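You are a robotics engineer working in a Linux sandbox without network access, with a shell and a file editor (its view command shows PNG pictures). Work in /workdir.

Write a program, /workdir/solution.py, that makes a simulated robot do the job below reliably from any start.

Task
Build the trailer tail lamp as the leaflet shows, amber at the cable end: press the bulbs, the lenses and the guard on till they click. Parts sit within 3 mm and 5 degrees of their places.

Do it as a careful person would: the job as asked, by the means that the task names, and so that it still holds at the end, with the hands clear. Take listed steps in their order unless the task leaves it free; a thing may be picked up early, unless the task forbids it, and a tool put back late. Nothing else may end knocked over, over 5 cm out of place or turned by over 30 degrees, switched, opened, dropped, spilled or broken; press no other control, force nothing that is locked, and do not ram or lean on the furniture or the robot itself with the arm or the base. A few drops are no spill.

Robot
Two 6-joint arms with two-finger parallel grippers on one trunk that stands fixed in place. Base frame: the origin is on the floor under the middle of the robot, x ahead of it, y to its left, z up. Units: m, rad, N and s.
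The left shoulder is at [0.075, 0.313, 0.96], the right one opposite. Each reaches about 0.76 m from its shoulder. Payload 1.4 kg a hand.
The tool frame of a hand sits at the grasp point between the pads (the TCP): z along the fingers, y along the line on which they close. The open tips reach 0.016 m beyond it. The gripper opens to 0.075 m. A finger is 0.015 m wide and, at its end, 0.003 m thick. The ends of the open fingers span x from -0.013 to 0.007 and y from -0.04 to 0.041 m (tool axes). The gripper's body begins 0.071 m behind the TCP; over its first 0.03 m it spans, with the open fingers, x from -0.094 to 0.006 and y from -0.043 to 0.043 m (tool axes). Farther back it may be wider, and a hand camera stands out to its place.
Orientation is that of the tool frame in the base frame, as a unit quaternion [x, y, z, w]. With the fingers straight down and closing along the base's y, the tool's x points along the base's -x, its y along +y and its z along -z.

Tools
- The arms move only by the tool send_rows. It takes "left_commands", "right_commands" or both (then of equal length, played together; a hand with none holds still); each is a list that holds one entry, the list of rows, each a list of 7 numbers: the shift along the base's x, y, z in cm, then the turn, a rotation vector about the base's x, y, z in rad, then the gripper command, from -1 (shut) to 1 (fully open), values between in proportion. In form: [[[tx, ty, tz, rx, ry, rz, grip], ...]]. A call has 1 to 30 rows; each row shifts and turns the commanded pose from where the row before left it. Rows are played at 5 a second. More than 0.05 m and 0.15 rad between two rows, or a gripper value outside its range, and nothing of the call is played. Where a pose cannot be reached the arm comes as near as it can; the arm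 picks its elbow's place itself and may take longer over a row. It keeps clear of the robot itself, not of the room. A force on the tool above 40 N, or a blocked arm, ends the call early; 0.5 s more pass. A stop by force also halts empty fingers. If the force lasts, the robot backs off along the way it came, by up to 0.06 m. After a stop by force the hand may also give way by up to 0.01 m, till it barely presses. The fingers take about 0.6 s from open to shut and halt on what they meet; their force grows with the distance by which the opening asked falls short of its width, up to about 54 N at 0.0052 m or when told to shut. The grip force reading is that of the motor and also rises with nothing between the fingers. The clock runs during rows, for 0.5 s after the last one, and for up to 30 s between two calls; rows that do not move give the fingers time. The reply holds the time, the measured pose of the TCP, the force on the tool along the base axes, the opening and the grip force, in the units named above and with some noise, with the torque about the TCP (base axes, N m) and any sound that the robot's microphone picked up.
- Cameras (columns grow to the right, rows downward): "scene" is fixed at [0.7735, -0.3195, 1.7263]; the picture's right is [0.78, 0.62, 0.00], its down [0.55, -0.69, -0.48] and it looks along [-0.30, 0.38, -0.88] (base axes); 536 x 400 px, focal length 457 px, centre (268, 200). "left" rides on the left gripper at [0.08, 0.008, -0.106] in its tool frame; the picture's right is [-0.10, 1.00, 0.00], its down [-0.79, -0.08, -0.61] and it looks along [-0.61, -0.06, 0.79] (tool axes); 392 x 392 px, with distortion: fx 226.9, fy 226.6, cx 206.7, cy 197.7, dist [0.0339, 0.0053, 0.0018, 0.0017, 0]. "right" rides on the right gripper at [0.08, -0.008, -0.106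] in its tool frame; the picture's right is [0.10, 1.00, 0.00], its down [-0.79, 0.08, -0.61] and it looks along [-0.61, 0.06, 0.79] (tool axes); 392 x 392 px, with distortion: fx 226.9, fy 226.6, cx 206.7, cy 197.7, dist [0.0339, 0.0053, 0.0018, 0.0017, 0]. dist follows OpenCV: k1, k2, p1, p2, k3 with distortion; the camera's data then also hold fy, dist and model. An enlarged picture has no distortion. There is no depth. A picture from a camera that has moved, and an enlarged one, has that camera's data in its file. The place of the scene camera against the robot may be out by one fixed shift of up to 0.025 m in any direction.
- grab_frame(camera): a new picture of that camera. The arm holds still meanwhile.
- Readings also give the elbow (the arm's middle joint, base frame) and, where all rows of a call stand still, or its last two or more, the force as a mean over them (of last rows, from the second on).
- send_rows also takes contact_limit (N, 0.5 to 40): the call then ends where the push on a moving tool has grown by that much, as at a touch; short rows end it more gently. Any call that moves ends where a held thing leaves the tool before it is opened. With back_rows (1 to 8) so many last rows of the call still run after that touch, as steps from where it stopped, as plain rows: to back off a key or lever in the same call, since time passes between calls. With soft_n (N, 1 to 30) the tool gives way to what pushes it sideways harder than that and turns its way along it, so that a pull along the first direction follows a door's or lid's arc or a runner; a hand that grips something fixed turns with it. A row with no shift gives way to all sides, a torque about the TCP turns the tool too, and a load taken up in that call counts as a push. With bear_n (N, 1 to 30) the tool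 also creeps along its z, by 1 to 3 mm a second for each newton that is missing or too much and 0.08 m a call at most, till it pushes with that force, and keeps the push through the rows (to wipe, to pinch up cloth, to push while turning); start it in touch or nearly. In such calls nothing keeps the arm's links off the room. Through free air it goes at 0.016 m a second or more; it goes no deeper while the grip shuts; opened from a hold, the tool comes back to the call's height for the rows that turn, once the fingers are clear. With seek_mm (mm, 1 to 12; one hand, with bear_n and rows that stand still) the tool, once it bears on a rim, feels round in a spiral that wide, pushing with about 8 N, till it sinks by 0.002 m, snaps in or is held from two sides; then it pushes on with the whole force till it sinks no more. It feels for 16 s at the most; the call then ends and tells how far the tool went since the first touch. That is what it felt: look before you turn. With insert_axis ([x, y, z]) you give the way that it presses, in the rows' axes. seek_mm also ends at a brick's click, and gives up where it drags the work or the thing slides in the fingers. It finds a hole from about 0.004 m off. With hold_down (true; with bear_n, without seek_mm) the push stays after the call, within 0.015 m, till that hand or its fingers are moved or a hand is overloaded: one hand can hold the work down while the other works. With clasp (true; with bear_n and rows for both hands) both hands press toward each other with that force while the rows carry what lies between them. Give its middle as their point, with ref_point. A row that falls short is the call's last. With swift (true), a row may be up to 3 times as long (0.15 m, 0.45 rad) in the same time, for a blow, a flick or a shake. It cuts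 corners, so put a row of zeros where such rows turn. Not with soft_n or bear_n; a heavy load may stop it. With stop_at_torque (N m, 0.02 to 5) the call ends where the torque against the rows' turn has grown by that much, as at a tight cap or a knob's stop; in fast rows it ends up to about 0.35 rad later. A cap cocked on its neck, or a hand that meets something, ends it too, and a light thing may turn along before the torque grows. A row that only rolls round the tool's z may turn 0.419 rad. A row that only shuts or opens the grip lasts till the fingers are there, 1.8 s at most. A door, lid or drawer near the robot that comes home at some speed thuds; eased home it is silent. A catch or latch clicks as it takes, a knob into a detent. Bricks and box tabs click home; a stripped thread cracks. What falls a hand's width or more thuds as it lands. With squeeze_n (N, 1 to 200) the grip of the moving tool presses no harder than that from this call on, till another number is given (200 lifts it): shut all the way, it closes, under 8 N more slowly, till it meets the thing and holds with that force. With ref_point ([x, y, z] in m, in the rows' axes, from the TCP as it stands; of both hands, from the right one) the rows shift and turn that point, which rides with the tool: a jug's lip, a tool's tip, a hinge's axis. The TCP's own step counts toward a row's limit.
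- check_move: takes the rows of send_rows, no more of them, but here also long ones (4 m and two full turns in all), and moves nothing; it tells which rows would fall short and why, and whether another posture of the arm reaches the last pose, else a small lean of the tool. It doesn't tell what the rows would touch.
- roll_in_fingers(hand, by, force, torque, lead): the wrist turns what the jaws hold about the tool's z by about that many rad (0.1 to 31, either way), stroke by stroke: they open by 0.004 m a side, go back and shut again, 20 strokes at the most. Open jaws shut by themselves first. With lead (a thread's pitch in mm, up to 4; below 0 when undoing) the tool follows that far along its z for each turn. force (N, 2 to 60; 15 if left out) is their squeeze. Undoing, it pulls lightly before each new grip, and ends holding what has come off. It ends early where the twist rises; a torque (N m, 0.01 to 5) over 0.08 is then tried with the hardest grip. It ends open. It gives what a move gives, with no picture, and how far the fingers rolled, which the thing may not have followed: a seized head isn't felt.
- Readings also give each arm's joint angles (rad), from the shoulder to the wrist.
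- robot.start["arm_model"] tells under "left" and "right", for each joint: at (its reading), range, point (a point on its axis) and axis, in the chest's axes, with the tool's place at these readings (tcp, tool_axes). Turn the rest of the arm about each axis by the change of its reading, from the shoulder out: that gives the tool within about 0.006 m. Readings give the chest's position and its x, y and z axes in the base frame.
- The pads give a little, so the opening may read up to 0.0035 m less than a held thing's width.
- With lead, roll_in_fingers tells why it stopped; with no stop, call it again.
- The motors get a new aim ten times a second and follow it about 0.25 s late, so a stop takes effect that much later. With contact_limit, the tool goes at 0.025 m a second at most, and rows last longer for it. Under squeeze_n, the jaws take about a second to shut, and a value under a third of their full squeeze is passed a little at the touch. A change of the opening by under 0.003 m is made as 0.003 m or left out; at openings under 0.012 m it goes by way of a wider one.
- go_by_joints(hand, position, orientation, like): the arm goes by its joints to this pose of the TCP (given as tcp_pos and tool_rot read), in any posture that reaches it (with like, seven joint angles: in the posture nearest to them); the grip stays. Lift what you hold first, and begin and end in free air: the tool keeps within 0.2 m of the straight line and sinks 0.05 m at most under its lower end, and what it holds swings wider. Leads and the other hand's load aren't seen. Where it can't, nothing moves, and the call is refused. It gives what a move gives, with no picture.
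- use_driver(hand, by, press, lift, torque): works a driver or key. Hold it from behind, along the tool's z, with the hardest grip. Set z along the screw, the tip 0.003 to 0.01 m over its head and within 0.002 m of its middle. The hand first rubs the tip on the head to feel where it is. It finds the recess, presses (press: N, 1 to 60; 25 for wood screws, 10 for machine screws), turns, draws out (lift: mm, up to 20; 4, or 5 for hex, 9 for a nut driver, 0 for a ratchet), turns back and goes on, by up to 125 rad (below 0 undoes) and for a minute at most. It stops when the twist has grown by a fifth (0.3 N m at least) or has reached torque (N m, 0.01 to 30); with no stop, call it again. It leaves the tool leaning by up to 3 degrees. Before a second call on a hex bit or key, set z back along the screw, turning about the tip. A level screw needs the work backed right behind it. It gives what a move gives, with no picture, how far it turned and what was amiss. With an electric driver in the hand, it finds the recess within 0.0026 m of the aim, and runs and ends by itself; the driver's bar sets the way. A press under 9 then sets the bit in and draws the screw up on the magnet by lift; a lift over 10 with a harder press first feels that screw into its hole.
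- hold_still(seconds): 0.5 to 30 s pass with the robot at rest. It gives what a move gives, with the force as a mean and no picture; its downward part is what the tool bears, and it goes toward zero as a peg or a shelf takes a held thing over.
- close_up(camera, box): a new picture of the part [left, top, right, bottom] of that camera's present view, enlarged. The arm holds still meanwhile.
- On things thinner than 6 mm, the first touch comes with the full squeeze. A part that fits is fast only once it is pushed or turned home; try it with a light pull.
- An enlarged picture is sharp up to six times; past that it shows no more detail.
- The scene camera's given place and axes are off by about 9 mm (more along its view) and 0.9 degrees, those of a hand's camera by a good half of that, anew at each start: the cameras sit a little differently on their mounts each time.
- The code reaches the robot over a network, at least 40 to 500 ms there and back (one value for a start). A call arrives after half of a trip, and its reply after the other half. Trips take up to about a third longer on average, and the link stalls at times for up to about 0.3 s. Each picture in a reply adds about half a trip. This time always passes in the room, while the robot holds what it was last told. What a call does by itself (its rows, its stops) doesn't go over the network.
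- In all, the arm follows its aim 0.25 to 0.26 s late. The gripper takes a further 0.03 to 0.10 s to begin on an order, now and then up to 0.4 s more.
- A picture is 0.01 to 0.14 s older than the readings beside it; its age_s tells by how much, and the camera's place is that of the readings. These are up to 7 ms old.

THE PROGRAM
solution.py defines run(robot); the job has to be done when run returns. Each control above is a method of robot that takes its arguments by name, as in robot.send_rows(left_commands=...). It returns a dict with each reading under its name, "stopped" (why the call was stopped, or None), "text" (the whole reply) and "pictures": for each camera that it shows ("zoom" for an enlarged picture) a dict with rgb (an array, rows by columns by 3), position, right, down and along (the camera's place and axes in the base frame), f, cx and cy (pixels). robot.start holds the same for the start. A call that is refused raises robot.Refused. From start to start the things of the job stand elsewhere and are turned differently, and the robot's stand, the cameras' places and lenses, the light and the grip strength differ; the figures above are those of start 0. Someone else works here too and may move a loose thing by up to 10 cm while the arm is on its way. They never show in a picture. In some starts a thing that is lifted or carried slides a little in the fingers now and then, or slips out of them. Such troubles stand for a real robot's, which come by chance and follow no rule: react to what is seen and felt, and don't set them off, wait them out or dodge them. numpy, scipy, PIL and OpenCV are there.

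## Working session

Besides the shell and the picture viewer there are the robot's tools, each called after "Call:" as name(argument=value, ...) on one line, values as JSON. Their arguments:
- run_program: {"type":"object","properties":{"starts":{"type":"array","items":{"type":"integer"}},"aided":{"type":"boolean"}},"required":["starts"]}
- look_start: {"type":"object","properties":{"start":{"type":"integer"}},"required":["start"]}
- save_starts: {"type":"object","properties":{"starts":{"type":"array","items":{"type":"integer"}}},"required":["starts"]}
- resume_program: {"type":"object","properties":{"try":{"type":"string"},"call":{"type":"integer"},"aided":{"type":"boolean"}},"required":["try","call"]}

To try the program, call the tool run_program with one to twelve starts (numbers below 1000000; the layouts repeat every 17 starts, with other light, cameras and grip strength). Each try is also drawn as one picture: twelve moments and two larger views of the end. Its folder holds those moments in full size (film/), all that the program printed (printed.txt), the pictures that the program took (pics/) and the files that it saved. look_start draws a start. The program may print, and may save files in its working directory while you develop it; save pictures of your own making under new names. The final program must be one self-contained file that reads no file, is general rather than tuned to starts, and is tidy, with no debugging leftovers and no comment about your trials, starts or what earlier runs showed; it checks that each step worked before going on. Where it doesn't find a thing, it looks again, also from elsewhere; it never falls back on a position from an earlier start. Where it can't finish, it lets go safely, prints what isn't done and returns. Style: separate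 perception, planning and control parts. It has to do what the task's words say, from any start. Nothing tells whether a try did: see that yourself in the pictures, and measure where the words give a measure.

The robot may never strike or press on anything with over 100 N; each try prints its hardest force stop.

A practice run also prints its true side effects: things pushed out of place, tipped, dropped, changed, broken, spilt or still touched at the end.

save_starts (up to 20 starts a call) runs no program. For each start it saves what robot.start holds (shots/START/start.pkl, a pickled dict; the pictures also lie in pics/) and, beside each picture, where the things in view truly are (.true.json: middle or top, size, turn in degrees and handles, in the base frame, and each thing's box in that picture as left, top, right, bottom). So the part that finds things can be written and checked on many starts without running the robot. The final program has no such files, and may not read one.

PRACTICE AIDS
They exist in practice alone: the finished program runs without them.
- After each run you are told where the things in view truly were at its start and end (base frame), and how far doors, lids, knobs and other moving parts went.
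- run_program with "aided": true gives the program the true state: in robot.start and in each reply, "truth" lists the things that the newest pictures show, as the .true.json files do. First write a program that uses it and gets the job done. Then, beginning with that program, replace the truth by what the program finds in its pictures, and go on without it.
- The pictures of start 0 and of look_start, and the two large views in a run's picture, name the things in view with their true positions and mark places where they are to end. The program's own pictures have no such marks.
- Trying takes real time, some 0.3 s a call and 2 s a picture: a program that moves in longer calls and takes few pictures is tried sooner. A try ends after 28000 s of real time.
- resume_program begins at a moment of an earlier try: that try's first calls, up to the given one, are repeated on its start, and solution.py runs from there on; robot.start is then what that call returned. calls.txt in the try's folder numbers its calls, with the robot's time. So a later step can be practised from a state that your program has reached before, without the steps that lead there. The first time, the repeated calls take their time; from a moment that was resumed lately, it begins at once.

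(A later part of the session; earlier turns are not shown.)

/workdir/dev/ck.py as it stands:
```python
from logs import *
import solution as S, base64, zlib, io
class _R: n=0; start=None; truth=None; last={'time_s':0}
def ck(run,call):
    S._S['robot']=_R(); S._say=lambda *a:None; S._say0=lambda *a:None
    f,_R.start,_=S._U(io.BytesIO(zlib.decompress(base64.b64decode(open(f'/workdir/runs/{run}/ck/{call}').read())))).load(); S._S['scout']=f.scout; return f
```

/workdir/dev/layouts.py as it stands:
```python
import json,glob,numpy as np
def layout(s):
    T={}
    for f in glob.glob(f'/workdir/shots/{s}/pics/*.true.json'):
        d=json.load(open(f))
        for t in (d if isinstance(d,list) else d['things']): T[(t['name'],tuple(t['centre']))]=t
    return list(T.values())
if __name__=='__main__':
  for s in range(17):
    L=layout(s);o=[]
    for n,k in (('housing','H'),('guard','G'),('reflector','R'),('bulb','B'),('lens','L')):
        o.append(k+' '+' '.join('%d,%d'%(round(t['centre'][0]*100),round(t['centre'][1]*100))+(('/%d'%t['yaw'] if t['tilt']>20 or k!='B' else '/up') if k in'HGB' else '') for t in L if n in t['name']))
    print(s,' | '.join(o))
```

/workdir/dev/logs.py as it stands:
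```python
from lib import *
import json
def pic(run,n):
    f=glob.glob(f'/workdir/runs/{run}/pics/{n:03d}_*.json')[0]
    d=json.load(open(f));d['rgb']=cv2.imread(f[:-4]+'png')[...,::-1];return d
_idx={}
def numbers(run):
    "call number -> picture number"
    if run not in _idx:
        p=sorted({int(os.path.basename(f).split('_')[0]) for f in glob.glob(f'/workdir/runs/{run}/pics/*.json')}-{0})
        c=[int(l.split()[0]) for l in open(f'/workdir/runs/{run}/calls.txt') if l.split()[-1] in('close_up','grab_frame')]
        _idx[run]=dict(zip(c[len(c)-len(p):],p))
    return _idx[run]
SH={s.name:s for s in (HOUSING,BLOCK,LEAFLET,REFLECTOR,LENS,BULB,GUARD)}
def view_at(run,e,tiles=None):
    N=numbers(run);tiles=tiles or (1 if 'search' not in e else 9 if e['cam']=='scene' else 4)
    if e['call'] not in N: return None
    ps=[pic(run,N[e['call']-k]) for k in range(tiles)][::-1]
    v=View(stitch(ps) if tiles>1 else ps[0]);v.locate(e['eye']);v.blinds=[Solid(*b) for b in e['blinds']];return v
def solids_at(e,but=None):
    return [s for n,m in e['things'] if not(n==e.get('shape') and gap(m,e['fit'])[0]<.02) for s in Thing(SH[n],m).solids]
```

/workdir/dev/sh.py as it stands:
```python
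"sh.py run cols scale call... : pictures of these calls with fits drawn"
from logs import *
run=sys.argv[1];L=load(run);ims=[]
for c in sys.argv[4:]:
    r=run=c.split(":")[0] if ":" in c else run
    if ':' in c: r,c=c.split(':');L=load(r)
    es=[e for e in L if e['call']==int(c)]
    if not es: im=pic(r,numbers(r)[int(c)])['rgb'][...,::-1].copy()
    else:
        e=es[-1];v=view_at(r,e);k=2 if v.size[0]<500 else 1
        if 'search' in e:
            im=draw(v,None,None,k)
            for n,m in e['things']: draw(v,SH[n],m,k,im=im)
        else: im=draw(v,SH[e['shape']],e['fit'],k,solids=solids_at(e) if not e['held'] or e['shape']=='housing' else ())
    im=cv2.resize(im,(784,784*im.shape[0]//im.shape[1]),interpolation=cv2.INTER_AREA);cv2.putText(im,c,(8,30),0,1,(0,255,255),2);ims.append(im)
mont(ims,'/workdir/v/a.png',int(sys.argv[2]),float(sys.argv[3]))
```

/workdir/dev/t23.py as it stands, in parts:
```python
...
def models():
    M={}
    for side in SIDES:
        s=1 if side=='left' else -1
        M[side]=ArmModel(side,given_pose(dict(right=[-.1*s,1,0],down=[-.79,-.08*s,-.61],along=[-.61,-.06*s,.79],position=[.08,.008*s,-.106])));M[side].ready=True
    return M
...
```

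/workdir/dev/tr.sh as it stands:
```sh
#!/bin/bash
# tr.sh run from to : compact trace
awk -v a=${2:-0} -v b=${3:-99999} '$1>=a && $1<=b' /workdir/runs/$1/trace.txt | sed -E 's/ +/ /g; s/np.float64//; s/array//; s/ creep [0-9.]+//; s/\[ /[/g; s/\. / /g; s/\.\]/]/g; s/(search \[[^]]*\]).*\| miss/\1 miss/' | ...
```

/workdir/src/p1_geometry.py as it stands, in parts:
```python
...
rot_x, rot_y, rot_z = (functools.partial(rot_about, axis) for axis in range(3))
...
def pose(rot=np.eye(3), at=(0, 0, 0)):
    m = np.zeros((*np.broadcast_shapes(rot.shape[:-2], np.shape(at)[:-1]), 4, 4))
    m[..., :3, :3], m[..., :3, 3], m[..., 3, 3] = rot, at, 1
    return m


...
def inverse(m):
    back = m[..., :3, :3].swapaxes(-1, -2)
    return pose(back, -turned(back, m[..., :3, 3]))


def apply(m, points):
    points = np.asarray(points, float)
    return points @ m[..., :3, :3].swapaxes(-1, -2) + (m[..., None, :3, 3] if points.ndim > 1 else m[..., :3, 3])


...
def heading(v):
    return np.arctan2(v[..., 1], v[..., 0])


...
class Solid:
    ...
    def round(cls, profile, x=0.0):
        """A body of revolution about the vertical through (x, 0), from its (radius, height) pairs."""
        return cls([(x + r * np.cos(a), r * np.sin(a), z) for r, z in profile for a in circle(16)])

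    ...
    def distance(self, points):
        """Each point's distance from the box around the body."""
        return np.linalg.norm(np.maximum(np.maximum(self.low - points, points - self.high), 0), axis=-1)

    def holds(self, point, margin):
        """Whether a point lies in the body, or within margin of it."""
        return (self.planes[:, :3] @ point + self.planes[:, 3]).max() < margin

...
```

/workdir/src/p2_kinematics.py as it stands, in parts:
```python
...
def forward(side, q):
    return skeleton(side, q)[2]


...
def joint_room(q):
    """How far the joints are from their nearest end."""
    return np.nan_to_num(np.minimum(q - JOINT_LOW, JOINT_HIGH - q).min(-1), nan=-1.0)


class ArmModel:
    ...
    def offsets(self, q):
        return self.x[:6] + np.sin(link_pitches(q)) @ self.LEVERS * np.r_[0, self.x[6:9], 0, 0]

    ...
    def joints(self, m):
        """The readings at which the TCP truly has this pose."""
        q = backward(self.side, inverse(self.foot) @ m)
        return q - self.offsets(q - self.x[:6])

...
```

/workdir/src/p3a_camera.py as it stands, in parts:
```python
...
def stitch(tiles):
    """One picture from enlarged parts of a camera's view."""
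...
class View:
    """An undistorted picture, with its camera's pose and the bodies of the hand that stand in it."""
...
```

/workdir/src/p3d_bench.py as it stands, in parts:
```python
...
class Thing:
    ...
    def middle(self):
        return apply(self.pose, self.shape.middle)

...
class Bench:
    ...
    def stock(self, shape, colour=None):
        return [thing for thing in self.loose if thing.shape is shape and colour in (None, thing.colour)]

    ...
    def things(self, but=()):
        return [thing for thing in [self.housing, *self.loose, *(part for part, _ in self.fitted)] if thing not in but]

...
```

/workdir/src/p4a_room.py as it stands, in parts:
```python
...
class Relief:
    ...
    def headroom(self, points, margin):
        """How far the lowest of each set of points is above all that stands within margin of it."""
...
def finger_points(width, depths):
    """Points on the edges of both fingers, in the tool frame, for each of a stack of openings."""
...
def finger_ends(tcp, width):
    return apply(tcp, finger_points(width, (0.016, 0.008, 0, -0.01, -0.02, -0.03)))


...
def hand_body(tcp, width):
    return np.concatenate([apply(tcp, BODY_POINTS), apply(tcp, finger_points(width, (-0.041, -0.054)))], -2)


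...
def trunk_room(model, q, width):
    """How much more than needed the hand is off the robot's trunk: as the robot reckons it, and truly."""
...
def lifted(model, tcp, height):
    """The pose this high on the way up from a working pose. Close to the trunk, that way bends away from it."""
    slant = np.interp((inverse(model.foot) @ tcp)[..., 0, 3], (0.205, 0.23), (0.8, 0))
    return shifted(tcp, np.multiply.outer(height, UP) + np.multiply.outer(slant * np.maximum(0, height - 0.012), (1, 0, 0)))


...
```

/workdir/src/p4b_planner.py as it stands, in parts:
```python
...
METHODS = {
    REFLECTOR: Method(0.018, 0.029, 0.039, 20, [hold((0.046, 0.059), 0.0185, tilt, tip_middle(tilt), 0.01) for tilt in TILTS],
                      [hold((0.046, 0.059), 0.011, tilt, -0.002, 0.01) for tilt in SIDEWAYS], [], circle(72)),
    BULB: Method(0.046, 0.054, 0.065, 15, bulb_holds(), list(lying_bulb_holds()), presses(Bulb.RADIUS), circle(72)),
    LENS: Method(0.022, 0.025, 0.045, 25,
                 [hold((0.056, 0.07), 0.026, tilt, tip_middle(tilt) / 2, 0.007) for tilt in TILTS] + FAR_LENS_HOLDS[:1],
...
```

```bash
cd /workdir/dev; python3 sh.py 030_start50 3 0.6 73 81 100 140 154 166; python3 - <<'E'
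from ck import *
f=ck('030_start50',67)
for t in f.bench.things(): print(t.shape.name,t.colour,(t.pose[:3,3]*1000).round(),round(np.degrees(heading(t.pose[:3,0]))),round(t.quality,2))
E
python3 layouts.py | grep -A3 -E "^16" | cut -c1-400
```

```text
housing  [402.  69. 740.] -48 0.0
leaflet  [597. 256. 740.] -40 0.96
guard  [492. 133. 740.] 130 0.87
lens amber [ 638. -233.  740.] 5 0.92
lens red [ 741. -192.  740.] 4 0.89
lens red [595. -71. 740.] 0 0.86
lens clear [697. -21. 740.] 2 0.77
reflector  [211. 368. 740.] 4 0.73
reflector  [198. 105. 740.] 1 0.75
reflector  [272. 305. 740.] 1 0.73
reflector  [493. 266. 740.] 2 0.77
block  [353. -32. 740.] 135 0.89
bulb amber [312. -61. 752.] -169 0.81
bulb clear [269. -18. 752.] -39 0.89
bulb clear [ 498. -121.  752.] -82 0.87
bulb clear [245.  25. 752.] 63 0.76
16 H 39,7/-48 | G 49,12/-50 | R 20,9 49,25 21,35 27,29 | B 30,-8/-117 25,2/117 50,-14/-138 27,-4/-95 | L 64,-25 74,-21 59,-9 69,-4
```

View /workdir/v/a.png

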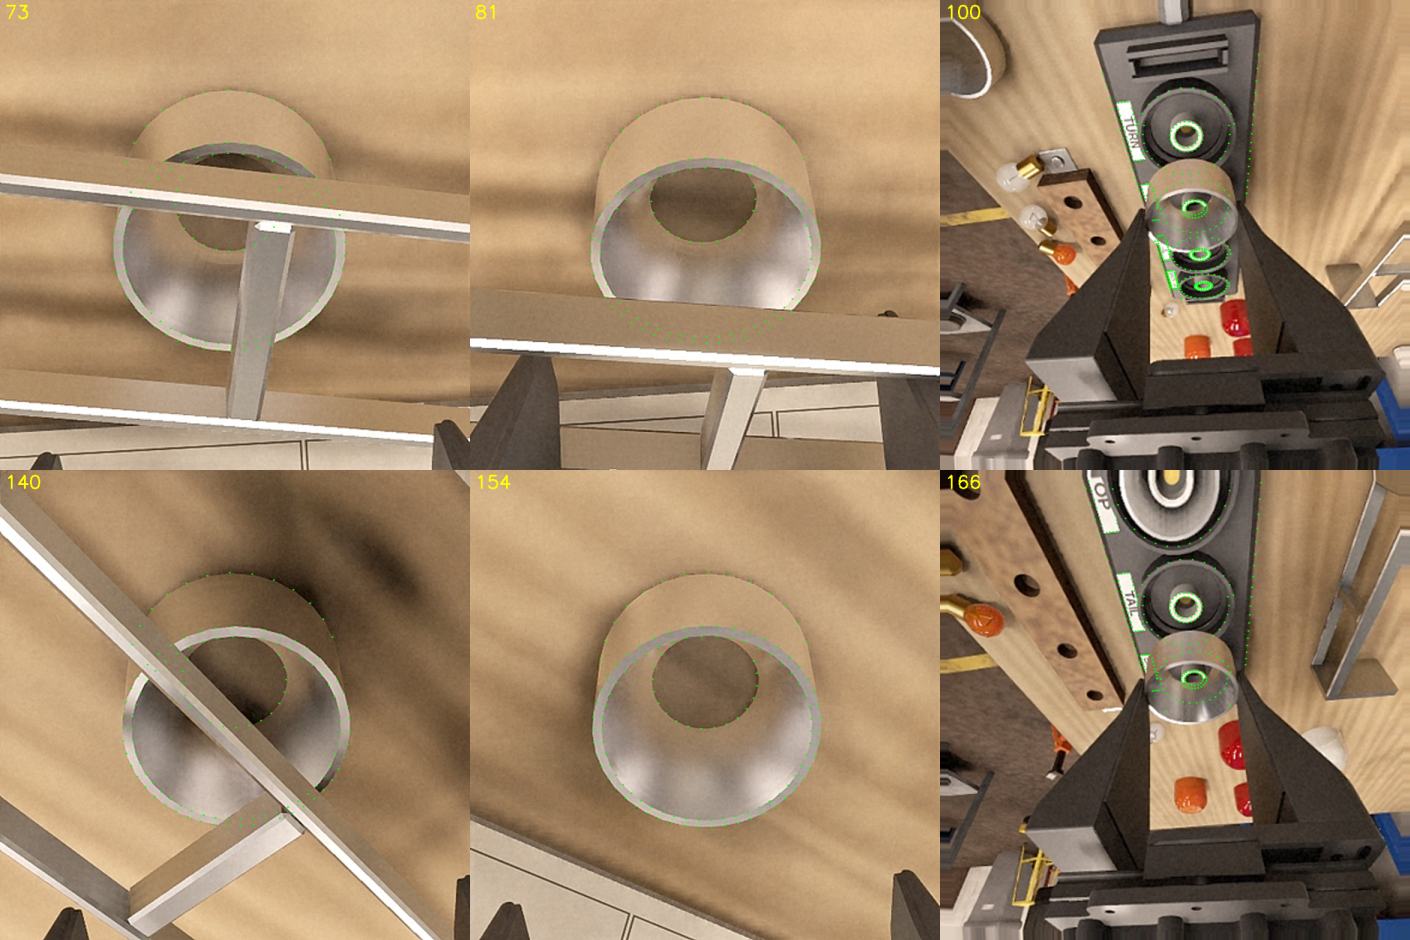

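```bash
cd /workdir; grep -E "=== FIT|!!!" runs/030_start36/trace.txt | cut -c1-150 | tail -32; W=200 dev/tr.sh 030_start36 | grep -B1 -A22 "FETCH.* at \[7[89]" | head -90
```

```text
  69 === FIT reflector  -0.102 t=179
 102 === FIT reflector  -0.034 t=250
 129 === FIT reflector  0.034 t=306
 159 === FIT reflector  0.102 t=371
 222 === FIT bulb amber -0.102 t=523
 245 !!! SETBACK the bulb did not go into its seat
 271 === FIT bulb clear -0.034 t=636
 315 === FIT bulb clear 0.034 t=743
 378 === FIT bulb clear 0.102 t=895
 441 === FIT lens amber -0.102 t=1033
 490 === FIT lens red -0.034 t=1152
 543 === FIT lens red 0.034 t=1278
 558 !!! SETBACK the right arm does not reach that far
 576 !!! SETBACK the fingers missed the lens
 579 !!! LOST lens [ 771.  -129.1  740. ]
 584 !!! LOST lens [ 790.4 -137.2  740. ]
 584 !!! SETBACK no lens for this place can be taken
 589 !!! LOST lens [ 791.2 -140.4  740. ]
 589 !!! SETBACK no lens for this place can be taken
 594 !!! LOST lens [ 790.3 -144.1  740. ]
 594 !!! SETBACK no lens for this place can be taken
 599 !!! LOST lens [ 788.7 -135.2  740. ]
 599 !!! SETBACK no lens for this place can be taken
 604 !!! LOST lens [ 789.2 -140.6  740. ]
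 604 !!! SETBACK no lens for this place can be taken
 609 !!! LOST lens [ 790.5 -134.9  740. ]
 609 !!! SETBACK no lens for this place can be taken
 614 !!! LOST lens [ 790.5 -140.2  740. ]
 614 !!! SETBACK no lens for this place can be taken
```

```bash
cd /workdir; W=200 dev/tr.sh 030_start36 543 590; cd dev; python3 layouts.py | cut -c1-200
```

```text
 543 === FIT lens red 0.034 t=1278
 543 FETCH right cost 11.3 tilt 63 az 12 at [762 -138 740] w 54
 549 fit lens sup 0.82 q 0.85 [4.9 5.5 3.4] [2 -14 8]
 549 FETCH right cost 12.8 tilt 64 az 13 at [767 -133 740] w 54
 552 fit lens sup 0.79 q 0.84 [1.2 2.8 4.6] [0 -15 -11]
 558 miss 2.9/-1.9(-7,-1,1N) 1.6/4.6 1.4/-0.4 1.9/-6.0(-9,-2,2N) 0.8/3.4 |
 558 fit lens sup 0.66 q 0.80 [2.4 -0.2 3.4] [-5 -3 46]
 558 !!! SETBACK the right arm does not reach that far
 558 FETCH right cost 15.0 tilt 64 az 15 at [771 -130 740] w 54
 561 fit lens sup 0.69 q 0.81 [-0.1 0.4 5.2] [-1 -6 -8]
 564 miss 1.2/11.8 0.3/0.7 |
 564 fit lens sup 0.61 q 0.78 [0.2 0.2 3.5] [-2 -3 4]
 571 miss 1.6/-1.5 2.5/-5.3 2.5/-7.7 7.0/-19.8(-6,-1,2N) 5.5/-17.2(-7,-2,2N) 0.7/1.6 |
 571 fit lens sup 0.59 q 0.77 [-0.1 0.5 3.7] [-0 -3 -26]
 574 miss v 0.5/-2.4 0.5/-2.4
 574 shut 0.0
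 576 !!! SETBACK the fingers missed the lens
 576 FETCH right cost 16.3 tilt 64 az 18 at [771 -129 740] w 54
 579 fit lens sup 0.35 q 0.43 [5.4 -2.3 6.7] [-0 -1 8]
 579 !!! LOST lens [771 -129.1 740 ]
 584 search [753 -124 760] miss [] cpu 4
 584 FETCH None
 584 !!! LOST lens [790.4 -137.2 740 ]
 584 !!! SETBACK no lens for this place can be taken
 589 search [760 -127 760] miss [] cpu 4
 589 FETCH None
 589 !!! LOST lens [791.2 -140.4 740 ]
 589 !!! SETBACK no lens for this place can be taken
0 H 45,15/-47 | G 54,21/143 | R 52,49 28,59 41,36 35,42 | B 36,3/163 27,19/-65 39,-2/-113 30,8/131 | L 64,-17 74,-7 65,-5 68,6
1 H 38,-26/-90 | G 50,-30/94 | R 61,-3 50,18 38,2 55,4 | B 22,-31/55 29,-16/-170 25,-44/-70 20,-22/89 | L 27,-53 39,-64 40,-54 53,-52
2 H 46,3/-39 | G 55,10/-45 | R 50,25 27,23 40,34 20,41 | B 35,-14/-71 24,-3/-76 51,-18/163 40,-3/37 | L 66,-34 79,-14 64,-14 70,5
3 H 44,-33/-89 | G 54,-39/-88 | R 42,-6 64,-26 64,-5 59,-14 | B 28,-33/-18 30,-13/143 34,-52/-44 26,-26/89 | L 31,-58 62,-70 47,-60 61,-60
4 H 38,-28/-84 | G 52,-19/-80 | R 50,16 37,-6 47,4 56,8 | B 20,-31/155 24,-7/108 24,-43/-65 21,-26/114 | L 32,-56 49,-56 52,-40 62,-47
5 H 43,-26/-90 | G 58,-21/-112 | R 46,12 48,-1 57,6 30,-7 | B 36,-33/-26 36,-19/-16 32,-46/-63 26,-24/-143 | L 37,-63 51,-50 40,-51 63,-53
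6 H 45,-28/-90 | G 58,-28/105 | R 54,6 38,11 46,8 29,-2 | B 32,-31/up 35,-24/-152 31,-46/174 32,-25/up | L 35,-61 57,-68 46,-62 59,-51
7 H 38,-26/-90 | G 52,-32/80 | R 19,-33 48,0 64,-3 58,-10 | B 26,-31/up 30,-21/-115 30,-41/-149 26,-25/up | L 28,-54 59,-64 49,-61 60,-52
8 H 38,24/-90 | G 49,27/90 | R 19,29 46,51 57,39 45,60 | B 26,19/up 30,31/-66 31,12/-8 26,25/up | L 44,-14 63,-18 48,5 60,-9
9 H 45,9/-94 | G 57,10/-82 | R 32,25 60,32 46,40 52,32 | B 26,1/-110 25,16/-169 33,-13/-126 26,-5/-132 | L 43,-27 57,-37 45,-18 61,-12
10 H 39,-24/-89 | G 50,-29/-87 | R 59,-30 28,-12 44,-1 56,4 | B 30,-30/-30 31,-19/135 32,-46/135 26,-25/up | L 38,-61 39,-71 48,-53 65,-48
11 H 39,-29/-85 | G 55,-32/-104 | R 34,-6 52,10 34,5 55,-10 | B 22,-33/62 26,-20/up 27,-47/154 21,-28/-130 | L 32,-67 47,-65 26,-58 42,-56
12 H 39,9/-49 | G 49,14/-42 | R 28,50 41,34 61,16 34,40 | B 33,-3/up 19,15/-108 43,-12/-73 26,9/33 | L 65,-29 77,-20 51,-16 57,-7
13 H 50,-16/-92 | G 62,-12/-95 | R 69,8 51,22 52,7 61,16 | B 32,-21/-107 40,-3/100 41,-34/91 36,-15/up | L 39,-53 51,-56 49,-42 69,-44
14 H 46,10/-49 | G 56,18/-44 | R 44,45 31,29 40,36 23,34 | B 36,-7/122 22,13/-168 44,-7/up 28,-1/-113 | L 61,-17 74,-18 63,-8 72,3
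15 H 41,7/144 | G 54,12/-48 | R 42,30 21,28 27,47 30,34 | B 35,-14/-101 18,7/146 56,-12/170 26,-5/-113 | L 64,-15 69,-25 53,-19 71,-10
16 H 39,7/-48 | G 49,12/-50 | R 20,9 49,25 21,35 27,29 | B 30,-8/-117 25,2/117 50,-14/-138 27,-4/-95 | L 64,-25 74,-21 59,-9 69,-4
```

```bash
cd /workdir; cat src/p2_kinematics.py; grep -l -E "start(2|19|36|53)$" /dev/null; ls runs | grep -E "start(2|19|36|53)$"
```

```text
# ======================================================================================================
# Kinematics: the arm as it is read, and the arm as the pictures show it to be
# ======================================================================================================

SIDES = ("left", "right")
ARM_FOOT = {"left": np.array([0.06, 0.3, 0.96]), "right": np.array([0.06, -0.3, 0.96])}
SHOULDER, UPPER_ARM, FOREARM, WRIST, ELBOW_BEND = 0.02, 0.264, 0.25224, 0.074, 0.2402
TOOL = np.array([0.044, 0.0, 0.1663])
# Joints: azimuth, shoulder, elbow, wrist pitch, wrist yaw, roll.
JOINT_LOW = np.array([-2.0, -1.536, ELBOW_BEND + 0.1, -1.536, -1.536, -2.059])
JOINT_HIGH = np.array([2.0, 2.059, 3.054, 1.536, 1.536, 2.059])
FULL_OPENING, NO_LOAD = 0.075, np.zeros((0, 3))
PARKED = {side: np.array([1.35 * np.sign(foot[1]), -0.1, 1.7, 1.3, 0, 0]) for side, foot in ARM_FOOT.items()}


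def hand_rot(azimuth, tilt):
    """The fingers lean by tilt towards azimuth and close across it; the camera looks that way too."""
    return rot_z(azimuth) @ rot_y(np.pi - tilt)


def link_pitches(q):
    return np.cumsum(q[..., 1:4], -1) - (0, ELBOW_BEND, 0)


def skeleton(side, q):
    """A point on each joint's axis, the axes, and the pose of the TCP."""
    plane, pitch = rot_z(q[..., 0]), link_pitches(q)
    steps = np.zeros((*q.shape, 3))
    steps[..., 1, 0] = SHOULDER
    steps[..., 2:5, ::2] = np.stack([np.sin(pitch), np.cos(pitch)], -1) * [[UPPER_ARM], [FOREARM], [WRIST]]
    points = ARM_FOOT[side] + np.cumsum(steps, -2) @ plane.swapaxes(-1, -2)
    wrist = plane @ rot_y(pitch[..., 2])
    hand = wrist @ rot_x(q[..., 4]) @ rot_z(q[..., 5])
    axes = np.stack([plane[..., 2], *[plane[..., 1]] * 3, wrist[..., 0], hand[..., 2]], -2)
    return points, axes, pose(hand, points[..., 5, :] + hand @ TOOL)


def forward(side, q):
    return skeleton(side, q)[2]


def backward(side, m):
    """The joint angles for a pose of the TCP; not numbers if it is too far."""
    w = apply(m, -TOOL) - ARM_FOOT[side]
    azimuth = heading(w)
    r = rot_z(-azimuth) @ m[..., :3, :3]
    pitch = np.arctan2(r[..., 0, 2], r[..., 2, 2]) % (2 * np.pi)
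    x, z = np.hypot(w[..., 0], w[..., 1]) - SHOULDER - WRIST * np.sin(pitch), w[..., 2] - WRIST * np.cos(pitch)
    cosine = (x * x + z * z - UPPER_ARM ** 2 - FOREARM ** 2) / (2 * UPPER_ARM * FOREARM)
    bend = np.arccos(np.where(np.abs(cosine) <= 1, cosine, np.nan))
    shoulder = np.arctan2(x, z) - np.arctan2(FOREARM * np.sin(bend), UPPER_ARM + FOREARM * np.cos(bend))
    elbow = bend + ELBOW_BEND
    return np.stack([azimuth, shoulder, elbow, pitch - shoulder - elbow,
                     -np.arcsin(np.clip(r[..., 1, 2], -1, 1)), np.arctan2(r[..., 1, 0], r[..., 1, 1])], -1)


def joint_room(q):
    """How far the joints are from their nearest end."""
    return np.nan_to_num(np.minimum(q - JOINT_LOW, JOINT_HIGH - q).min(-1), nan=-1.0)


class ArmModel:
    """Maps joint readings to true poses; it learns from pictures of the housing."""

    # Expected sizes of: joint zeros (6), sag (3), the foot's pose (6), the camera's mount (6).
    SPREAD = np.r_[0.004, 0.015, 0.015, 0.05, 0.015, 0.06, [0.008] * 3,
                   [0.03] * 3, 0.012, 0.015, 0.03, [0.004] * 3, [0.006] * 3]
    # The shares of the upper arm, the forearm and the hand in the weight about each joint.
    LEVERS = np.array([[0, 0.5, 0, 0, 0, 0], [0, 0.4, 0.75, 0, 0, 0], [0, 0.1, 0.25, 1, 0, 0]])

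    def __init__(self, side, mount):
        self.side, self.given_mount = side, mount
        self.forget()

    def forget(self):
        self.sightings, self.ready = [], False
        self.adopt(np.zeros(len(self.SPREAD)))

    def adopt(self, x):
        self.x = x
        self.foot = pose(at=ARM_FOOT[self.side]) @ twist(x[9:15]) @ pose(at=-ARM_FOOT[self.side])
        self.mount = self.given_mount @ twist(x[15:21])

    def share_trunk(self, other):
        """Takes the trunk's place from the other arm's model."""
        moved = untwist(pose(at=-ARM_FOOT[self.side]) @ other.foot @ pose(at=ARM_FOOT[self.side]))
        self.adopt(np.r_[self.x[:9], moved, self.x[15:]])

    def offsets(self, q):
        return self.x[:6] + np.sin(link_pitches(q)) @ self.LEVERS * np.r_[0, self.x[6:9], 0, 0]

    def tcp(self, q):
        return self.foot @ forward(self.side, q + self.offsets(q))

    def camera(self, q):
        return self.tcp(q) @ self.mount

    def joints(self, m):
        """The readings at which the TCP truly has this pose."""
        q = backward(self.side, inverse(self.foot) @ m)
        return q - self.offsets(q - self.x[:6])

    def learn(self, q, housing, seen, covariance):
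        """Takes in that at readings q the housing had the pose seen in the camera's frame."""
        tcp = apply(inverse(self.camera(q) @ seen), self.tcp(q)[:3, 3])
        lever = np.eye(6)
        lever[:3, 3:] = np.cross(np.eye(3), tcp)
        unmodelled = lever @ np.diag([0.0005] * 3 + [0.002] * 3) ** 2 @ lever.T
        self.sightings.append((q, housing, seen, np.linalg.cholesky(np.linalg.inv(covariance + unmodelled)).T))
        self.adopt(least_squares(self.misfit, self.x, x_scale=self.SPREAD, max_nfev=8).x)

    def agreeing(self):
        """How many of the sightings the model explains."""
        return sum(gap(self.camera(q) @ seen, housing)[0] < 0.003 for q, housing, seen, _ in self.sightings)

    def misfit(self, x):
        self.adopt(x)
        q, housing, seen, weight = map(np.array, zip(*self.sightings))
        errors = turned(weight, untwist(inverse(self.camera(q) @ seen) @ housing))
        errors /= (1 + (errors ** 2).sum(1, keepdims=True) / 40) ** 0.25
        return np.r_[errors.ravel(), x / self.SPREAD]

015_start19
030_start36
```

```bash
cd /workdir; grep -E "=== FIT|!!!|CALIB|model" runs/030_start41/trace.txt | cut -c1-150 | head -30; W=250 dev/tr.sh 030_start41 | awk '/=== FIT reflector  ?0.102/{f=1} f' | head -50
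```

```text
  13 CALIBRATE right
  39 CALIBRATE right
  67   model 11 11 [ -0. -11.   8.   4.  18.  -8.   4.   3.   7.   7.  12.  -1.  -0.   0. -10.  -4.   1.  -0.   7.  -1.   0.]
  67 CALIBRATE left
  94   model 11 11 [ -0.  12.   8.  33. -13. -38.   6.  -2.   2.  24.  12.   5.   4. -12. -16.   2.  -0.   9.  -1.  -7.  -6.]
  94 === FIT reflector  -0.102 t=242
 100 !!! LOST reflector [489.1  43.6 740. ]
 140 === FIT reflector  -0.034 t=367
 146 !!! LOST reflector [641.9  11.3 740. ]
 180 === FIT reflector  0.034 t=467
 212 === FIT reflector  0.102 t=538
 212 !!! LOST reflector [ 190.7 -290.9  740. ]
 212 !!! SETBACK no reflector for this place can be taken
 217 !!! LOST reflector [ 187.4 -321.5  740. ]
 217 !!! SETBACK no reflector for this place can be taken
 222 !!! LOST reflector [ 189.5 -321.3  740. ]
 222 !!! SETBACK no reflector for this place can be taken
 230 !!! LOST reflector [ 285.4 -568.1  740. ]
 255 !!! SETBACK the fingers missed the reflector
 258 !!! LOST reflector [ 272.6 -553.8  740. ]
 263 !!! LOST reflector [ 188.5 -322.1  740. ]
 263 !!! SETBACK no reflector for this place can be taken
 274 !!! LOST reflector [ 187.2 -321.3  740. ]
 274 !!! SETBACK no reflector for this place can be taken
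 286 !!! LOST reflector [  51.9 -658.6  740. ]
 296 !!! LOST reflector [ 153.9 -731.2  763. ]
 313 !!! LOST reflector [ 212.  -955.6  763. ]
 313 !!! SETBACK no reflector for this place can be taken
 318 !!! LOST reflector [ 304.4 -969.3  763. ]
 318 !!! SETBACK no reflector for this place can be taken
 212 === FIT reflector 0.102 t=538
 212 FETCH None
 212 !!! LOST reflector [190.7 -290.9 740 ]
 212 !!! SETBACK no reflector for this place can be taken
 217 search [220 -285 760] miss [] cpu 5
 217 FETCH None
 217 !!! LOST reflector [187.4 -321.5 740 ]
 217 !!! SETBACK no reflector for this place can be taken
 222 search [220 -321 760] miss [] cpu 4
 222 FETCH None
 222 !!! LOST reflector [189.5 -321.3 740 ]
 222 !!! SETBACK no reflector for this place can be taken
 227 search [220 -321 760] miss [] cpu 5
 227 FETCH right cost 0.0 tilt 12 az -51 at [285 -568 740] w 46
 230 fit reflector sup 0.46 q 0.46 [1.4 21.4 -3.6] [3 6 -17]
 230 !!! LOST reflector [285.4 -568.1 740 ]
 235 search [294 -563 760] miss [] cpu 6
 235 FETCH right cost 0.4 tilt 12 az -112 at [274 -536 740] w 46
 239 fit reflector sup 0.59 q 0.61 [2.1 -14.1 3.4] [3 -2 -0]
 239 FETCH right cost 0.0 tilt 11 az -117 at [276 -550 740] w 46
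 242 fit reflector sup 0.62 q 0.66 [-3.3 2.5 2.1] [-4 -1 -0]
 244 miss 0.8/1.3 |
 244 fit reflector sup 0.47 q 0.57 [0.8 -5.2 3.6] [1 4 0]
 246 miss 0.6/2.0 |
 246 fit reflector sup 0.48 q 0.57 [-1.8 0.1 0.7] [-2 1 0]
 250 miss 1.8/0.5 3.3/1.6 0.9/0.1 |
 250 fit reflector sup 0.46 q 0.56 [0.6 -0.9 1.6] [-2 -4 0]
 253 miss v 0.8/-0.3 0.8/-0.3
 253 shut 0.0
 255 !!! SETBACK the fingers missed the reflector
 255 FETCH right cost 0.0 tilt 12 az -82 at [273 -554 740] w 46
 258 fit reflector sup 0.40 q 0.38 [14.4 22.9 0.6] [-2 -0 -0]
 258 !!! LOST reflector [272.6 -553.8 740 ]
 263 search [265 -558 760] miss [] cpu 6
 263 FETCH None
 263 !!! LOST reflector [188.5 -322.1 740 ]
 263 !!! SETBACK no reflector for this place can be taken
 269 search [220 -321 760] miss ['reflector'] cpu 4
 274 search [204 -360 760] miss [] cpu 5
 274 FETCH None
 274 !!! LOST reflector [187.2 -321.3 740 ]
 274 !!! SETBACK no reflector for this place can be taken
 281 search [220 -321 760] miss [] cpu 6
 281 FETCH right cost 0.0 tilt 12 az 0 at [52 -659 740] w 46
 286 fit reflector sup 0.38 q 0.23 [20.1 -17.3 3.7] [2 -1 -2]
 286 !!! LOST reflector [51.9 -658.6 740 ]
 292 search [212 -644 760] miss [] cpu 6
 292 FETCH right cost 2.3 tilt -33 az -7 at [154 -731 763] w 46
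 296 fit reflector sup 0.26 q 0.33 [0.1 20.2 -0.2] [0 6 -19]
 296 !!! LOST reflector [153.9 -731.2 763 ]
```

```bash
cd /workdir; W=200 dev/tr.sh 030_start41 0 100 | cut -c1-130 | head -50; cat runs/030_start41/printed.txt | head -3;  grep -l . runs/*_start{7,24,41}/printed.txt 2>/dev/null
```

```text
 13 find_housing ('1.13', ([385.4, -241.6, 762.4]), (-90.1)) cpu 2
 13 search [385 -242 760] miss [] cpu 17
 13 CALIBRATE right
 19 find_housing ('0.89', ([377.1, -407.6, 735.4]), (-91.1)) cpu 2
 21 fit housing sup 0.34 q 0.30 [12.2 -6 1 ] [-4 -18 6]
 23 fit housing sup 0.24 q 0.21 [9.6 -8.9 3.2] [-2 10 2]
 25 fit housing sup 0.22 q 0.23 [14.1 -10 5.3] [-70 -36 138]
 27 fit housing sup 0.46 q 0.42 [6.1 -12.9 4.4] [-3 2 5]
 29 fit housing sup 0.47 q 0.44 [8 -3.9 1 ] [-4 -12 3]
 31 fit housing sup 0.49 q 0.44 [7.7 -1.6 3 ] [5 -10 11]
 33 fit housing sup 0.44 q 0.38 [7.5 -2.4 5.3] [10 -26 11]
 35 fit housing sup 0.40 q 0.36 [4 -2.2 2 ] [6 -17 1]
 37 fit housing sup 0.66 q 0.61 [-3.5 -2.8 -0.2] [11 -9 1]
 39 fit housing sup 0.61 q 0.59 [1.4 0.3 -2.2] [8 4 3]
 39 CALIBRATE right
 45 find_housing ('0.86', ([383.7, -273.7, 739.8]), (-91.0)) cpu 2
 47 fit housing sup 0.97 q 0.88 [-1 1.9 -0 ] [8 0 2]
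 49 fit housing sup 0.91 q 0.84 [0.7 -0.7 1 ] [1 -2 4]
 51 fit housing sup 0.88 q 0.85 [-5 0.2 -0.7] [15 1 3]
 53 fit housing sup 0.79 q 0.73 [1.1 0.7 1.4] [9 -9 1]
 55 fit housing sup 0.78 q 0.75 [-0.1 0.8 -0 ] [1 -9 -1]
 57 fit housing sup 0.86 q 0.81 [0.9 -0.3 0.9] [-1 -10 -1]
 59 fit housing sup 0.87 q 0.81 [-0.6 -0.9 1.1] [-1 -3 -1]
 62 fit housing sup 0.87 q 0.79 [0.5 -0.1 0.2] [-9 -11 -0]
 64 fit housing sup 0.84 q 0.78 [-0.8 -1.2 -0.2] [-8 2 -2]
 67 fit housing sup 0.82 q 0.79 [0.8 -1.4 0.5] [-7 -4 -0]
 67 model 11 11 [-0 -11 8 4 18 -8 4 3 7 7 12 -1 -0 0 -10 -4 1 -0 7 -1 0]
 67 CALIBRATE left
 74 find_housing ('1.07', ([368.4, -286 , 755 ]), (-92.8)) cpu 2
 76 fit housing sup 0.90 q 0.86 [4.8 2.5 0.1] [-2 -14 6]
 78 fit housing sup 0.91 q 0.84 [2.6 0.1 1 ] [-7 -1 -1]
 80 fit housing sup 0.90 q 0.84 [1.2 0.4 0.6] [4 -11 0]
 82 fit housing sup 0.77 q 0.72 [0.2 -1 -1.5] [-5 -4 -1]
 84 fit housing sup 0.84 q 0.79 [0.3 0 -0.9] [-1 2 -1]
 86 fit housing sup 0.85 q 0.78 [0.4 -2.1 -1.4] [-1 -1 -2]
 88 fit housing sup 0.89 q 0.86 [0.1 -0.3 -1 ] [-0 -1 0]
 90 fit housing sup 0.87 q 0.82 [0.1 -0.4 -1.1] [-2 1 0]
 92 fit housing sup 0.89 q 0.86 [0.5 -0.2 0.8] [0 -2 -0]
 94 fit housing sup 0.90 q 0.87 [-0.6 0.5 -0.1] [4 2 3]
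 94 model 11 11 [-0 12 8 33 -13 -38 6 -2 2 24 12 5 4 -12 -16 2 -0 9 -1 -7 -6]
 94 === FIT reflector -0.102 t=242
 94 FETCH right cost 0.0 tilt 22 az 96 at [489 44 740] w 46
 100 fit reflector sup 0.18 q 0.14 [-0.2 -19.8 -2.1] [-1 0 -0]
 100 !!! LOST reflector [489.1 43.6 740 ]
Setback: the right hand's pictures of the housing disagree
Setback: no reflector for this place can be taken
Setback: no reflector for this place can be taken
runs/030_start41/printed.txt
```

```bash
cd /workdir/dev; export OMP_NUM_THREADS=1; cat > t50.py <<'E'
from ck import *
f=ck('030_start41',217)
P=f.planner;b=f.bench
part=b.stock(S.REFLECTOR)[0] if b.stock(S.REFLECTOR) else b.lost[-1]
model=P.models['right']
print(part.pose[:3,3], apply(inverse(model.foot),part.pose[:3,3]), model.x.round(3))
for t in b.things():
    if np.linalg.norm(t.middle-part.middle)<0.2: print(t.shape.name,t.middle.round(3))
relief=P.relief(but=[part]); M=S.METHODS[S.REFLECTOR]
for h in M.holds:
    tcp=part.pose@pose(rot_z(M.turns))@h.tcp
    w=np.full(len(tcp),h.opening)
    q=model.joints(tcp);r=model.joints(S.lifted(model,tcp,S.RISE));mid=S.lifted(model,tcp,.025)
    jr=np.minimum(S.joint_room(q),S.joint_room(r)+.02)
    sw=np.abs((mid-tcp)[:,0,3]*tcp[:,0,1])
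    ok=(jr>.04)&(sw<.006)
    tr=[S.trunk_room(model,np.nan_to_num(x),w) for x in (q,model.joints(mid),r)]
    hr=relief.headroom(S.finger_ends(tcp,w),.002)
    print('tilt %3d'%np.degrees(np.arcsin(-h.tcp[2,0])),'jr %.2f'%jr.max(),ok.sum(),' '.join('az%d:%.0f/%.0f/%.0f h%.0f'%(np.degrees(heading(-tcp[k,:3,0])),*(1000*t[k] for t in tr),1000*hr[k]) for k in sorted(np.nonzero(ok)[0],key=lambda k:-min(t[k] for t in tr))[:3]))
E
python3 t50.py
```

```text
[ 0.187 -0.322  0.74 ] [ 0.181 -0.333  0.741] [-0.    -0.011  0.008  0.004  0.018 -0.008  0.004  0.003  0.007  0.007  0.012 -0.001 -0.     0.    -0.009 -0.004  0.001 -0.001  0.007 -0.001  0.   ]
block [ 0.27  -0.243  0.758]
bulb [ 0.271 -0.269  0.773]
bulb [ 0.271 -0.212  0.773]
bulb [ 0.305 -0.16   0.752]
bulb [ 0.305 -0.366  0.752]
reflector [ 0.383 -0.308  0.769]
tilt -35 jr 0.62 16 az-1:2/-3/16 h10 az3:1/-5/14 h10 az-6:0/-5/13 h10
tilt -27 jr 0.62 15 az-1:1/-2/16 h10 az3:-1/-3/15 h10 az-6:-1/-3/14 h10
tilt -19 jr 0.59 14 az-1:-4/1/18 h10 az-6:-5/-1/15 h10 az3:-6/-0/16 h10
tilt  -9 jr 0.44 14 az23:-26/-16/5 h11 az18:-26/-21/3 h11 az-1:-26/-19/5 h11
tilt   0 jr 0.29 14 az-1:-26/-26/-17 h12 az3:-26/-26/-18 h12 az8:-26/-26/-19 h12
tilt  12 jr 0.15 14 az-1:-26/-26/-26 h11 az3:-26/-26/-26 h11 az8:-26/-26/-26 h11
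tilt  22 jr 0.18 0 
tilt  32 jr 0.18 0 
tilt  42 jr 0.14 0 
tilt  50 jr 0.08 1 az33:-26/-26/-26 h11
tilt  56 jr -0.00 0 
```

```bash
cd /workdir/dev; export OMP_NUM_THREADS=1; cat >> t50.py <<'E'
print()
for h in M.holds[:3]:
    tcp=part.pose@pose(rot_z(M.turns))@h.tcp
    k=np.abs(heading(-tcp[:,:3,0])).argmin();t=tcp[k]
    for ht in (0,.012,.018,.025,.04,.055):
        q=model.joints(S.lifted(model,t,ht))
        out=[]
        for m in (S.forward('right',q),S.forward('right',q+model.offsets(q))):
            pts=np.concatenate([S.hand_body(m,h.opening),apply(m,S.finger_points(h.opening,(.016,-.01)))],-2)
            d=np.array([s.distance(pts) for s in S.TRUNK]);i,j=np.unravel_index(d.argmin(),d.shape)
            out.append('%.0f s%d %s->%s'%(d.min()*1000,i,(apply(inverse(m),pts[j])*1000).round(),(pts[j]*1000).round()))
        print('%3d'%np.degrees(np.arcsin(-h.tcp[2,0])),ht,*out)
E
python3 t50.py | tail -18; python3 - <<'E'
from logs import *
N=numbers('030_start41')
ps=[pic('030_start41',N[19-k]) for k in range(4)][::-1]
a=View(stitch(ps)).rgb
ps=[pic('030_start41',N[45-k]) for k in range(4)][::-1]
b=View(stitch(ps)).rgb
cv2.imwrite('/workdir/v/a.png',cv2.resize(np.hstack([a,b])[...,::-1],None,fx=.75,fy=.75,interpolation=cv2.INTER_AREA))
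E
```

```text
-35 0 28 s0 [  7. -37. -10.]->[ 182. -367.  782.] 26 s0 [  7. -38. -10.]->[ 180. -370.  784.]
-35 0.012 23 s0 [  7. -37. -10.]->[ 182. -367.  794.] 21 s0 [  7. -37. -10.]->[ 180. -370.  796.]
-35 0.018 25 s0 [  7. -32.  16.]->[ 172. -362.  779.] 22 s0 [  7. -32.  16.]->[ 170. -365.  781.]
-35 0.025 23 s0 [  7. -32.  16.]->[ 178. -362.  786.] 20 s0 [  7. -33.  16.]->[ 176. -365.  788.]
-35 0.04 30 s0 [  7. -33.  16.]->[ 190. -361.  801.] 28 s0 [  7. -32.  16.]->[ 188. -365.  803.]
-35 0.055 42 s0 [  7. -33.  16.]->[ 202. -361.  816.] 40 s0 [  7. -33.  16.]->[ 200. -365.  818.]
-27 0 27 s0 [  7. -38. -10.]->[ 180. -367.  781.] 24 s0 [  7. -38. -10.]->[ 178. -370.  783.]
-27 0.012 21 s0 [  7. -37. -10.]->[ 180. -367.  794.] 18 s0 [  7. -38. -10.]->[ 178. -370.  795.]
-27 0.018 24 s0 [  7. -38. -10.]->[ 184. -367.  800.] 23 s0 [  7. -37. -10.]->[ 183. -370.  801.]
-27 0.025 24 s0 [  7. -32.  16.]->[ 178. -362.  784.] 22 s0 [  7. -33.  16.]->[ 176. -365.  786.]
-27 0.04 30 s0 [  7. -32.  16.]->[ 190. -362.  799.] 28 s0 [  7. -33.  16.]->[ 188. -365.  801.]
-27 0.055 42 s0 [  7. -33.  16.]->[ 202. -361.  814.] 40 s0 [  7. -32.  16.]->[ 200. -365.  816.]
-19 0 22 s3 [ 107.    0. -120.]->[ 122. -331.  918.] 20 s3 [ 107.    0. -120.]->[ 120. -332.  920.]
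-19 0.012 20 s0 [  7. -37. -10.]->[ 178. -367.  793.] 17 s0 [  7. -37. -10.]->[ 176. -370.  794.]
-19 0.018 23 s0 [  7. -38. -10.]->[ 183. -367.  799.] 20 s0 [  7. -37. -10.]->[ 180. -370.  800.]
-19 0.025 27 s0 [  7. -32.  16.]->[ 180. -362.  781.] 24 s0 [  7. -33.  16.]->[ 177. -365.  783.]
-19 0.04 32 s0 [  7. -33.  16.]->[ 192. -362.  796.] 29 s0 [  7. -32.  16.]->[ 189. -365.  798.]
-19 0.055 44 s0 [  7. -32.  16.]->[ 204. -362.  811.] 41 s0 [  7. -33.  16.]->[ 201. -365.  813.]
```

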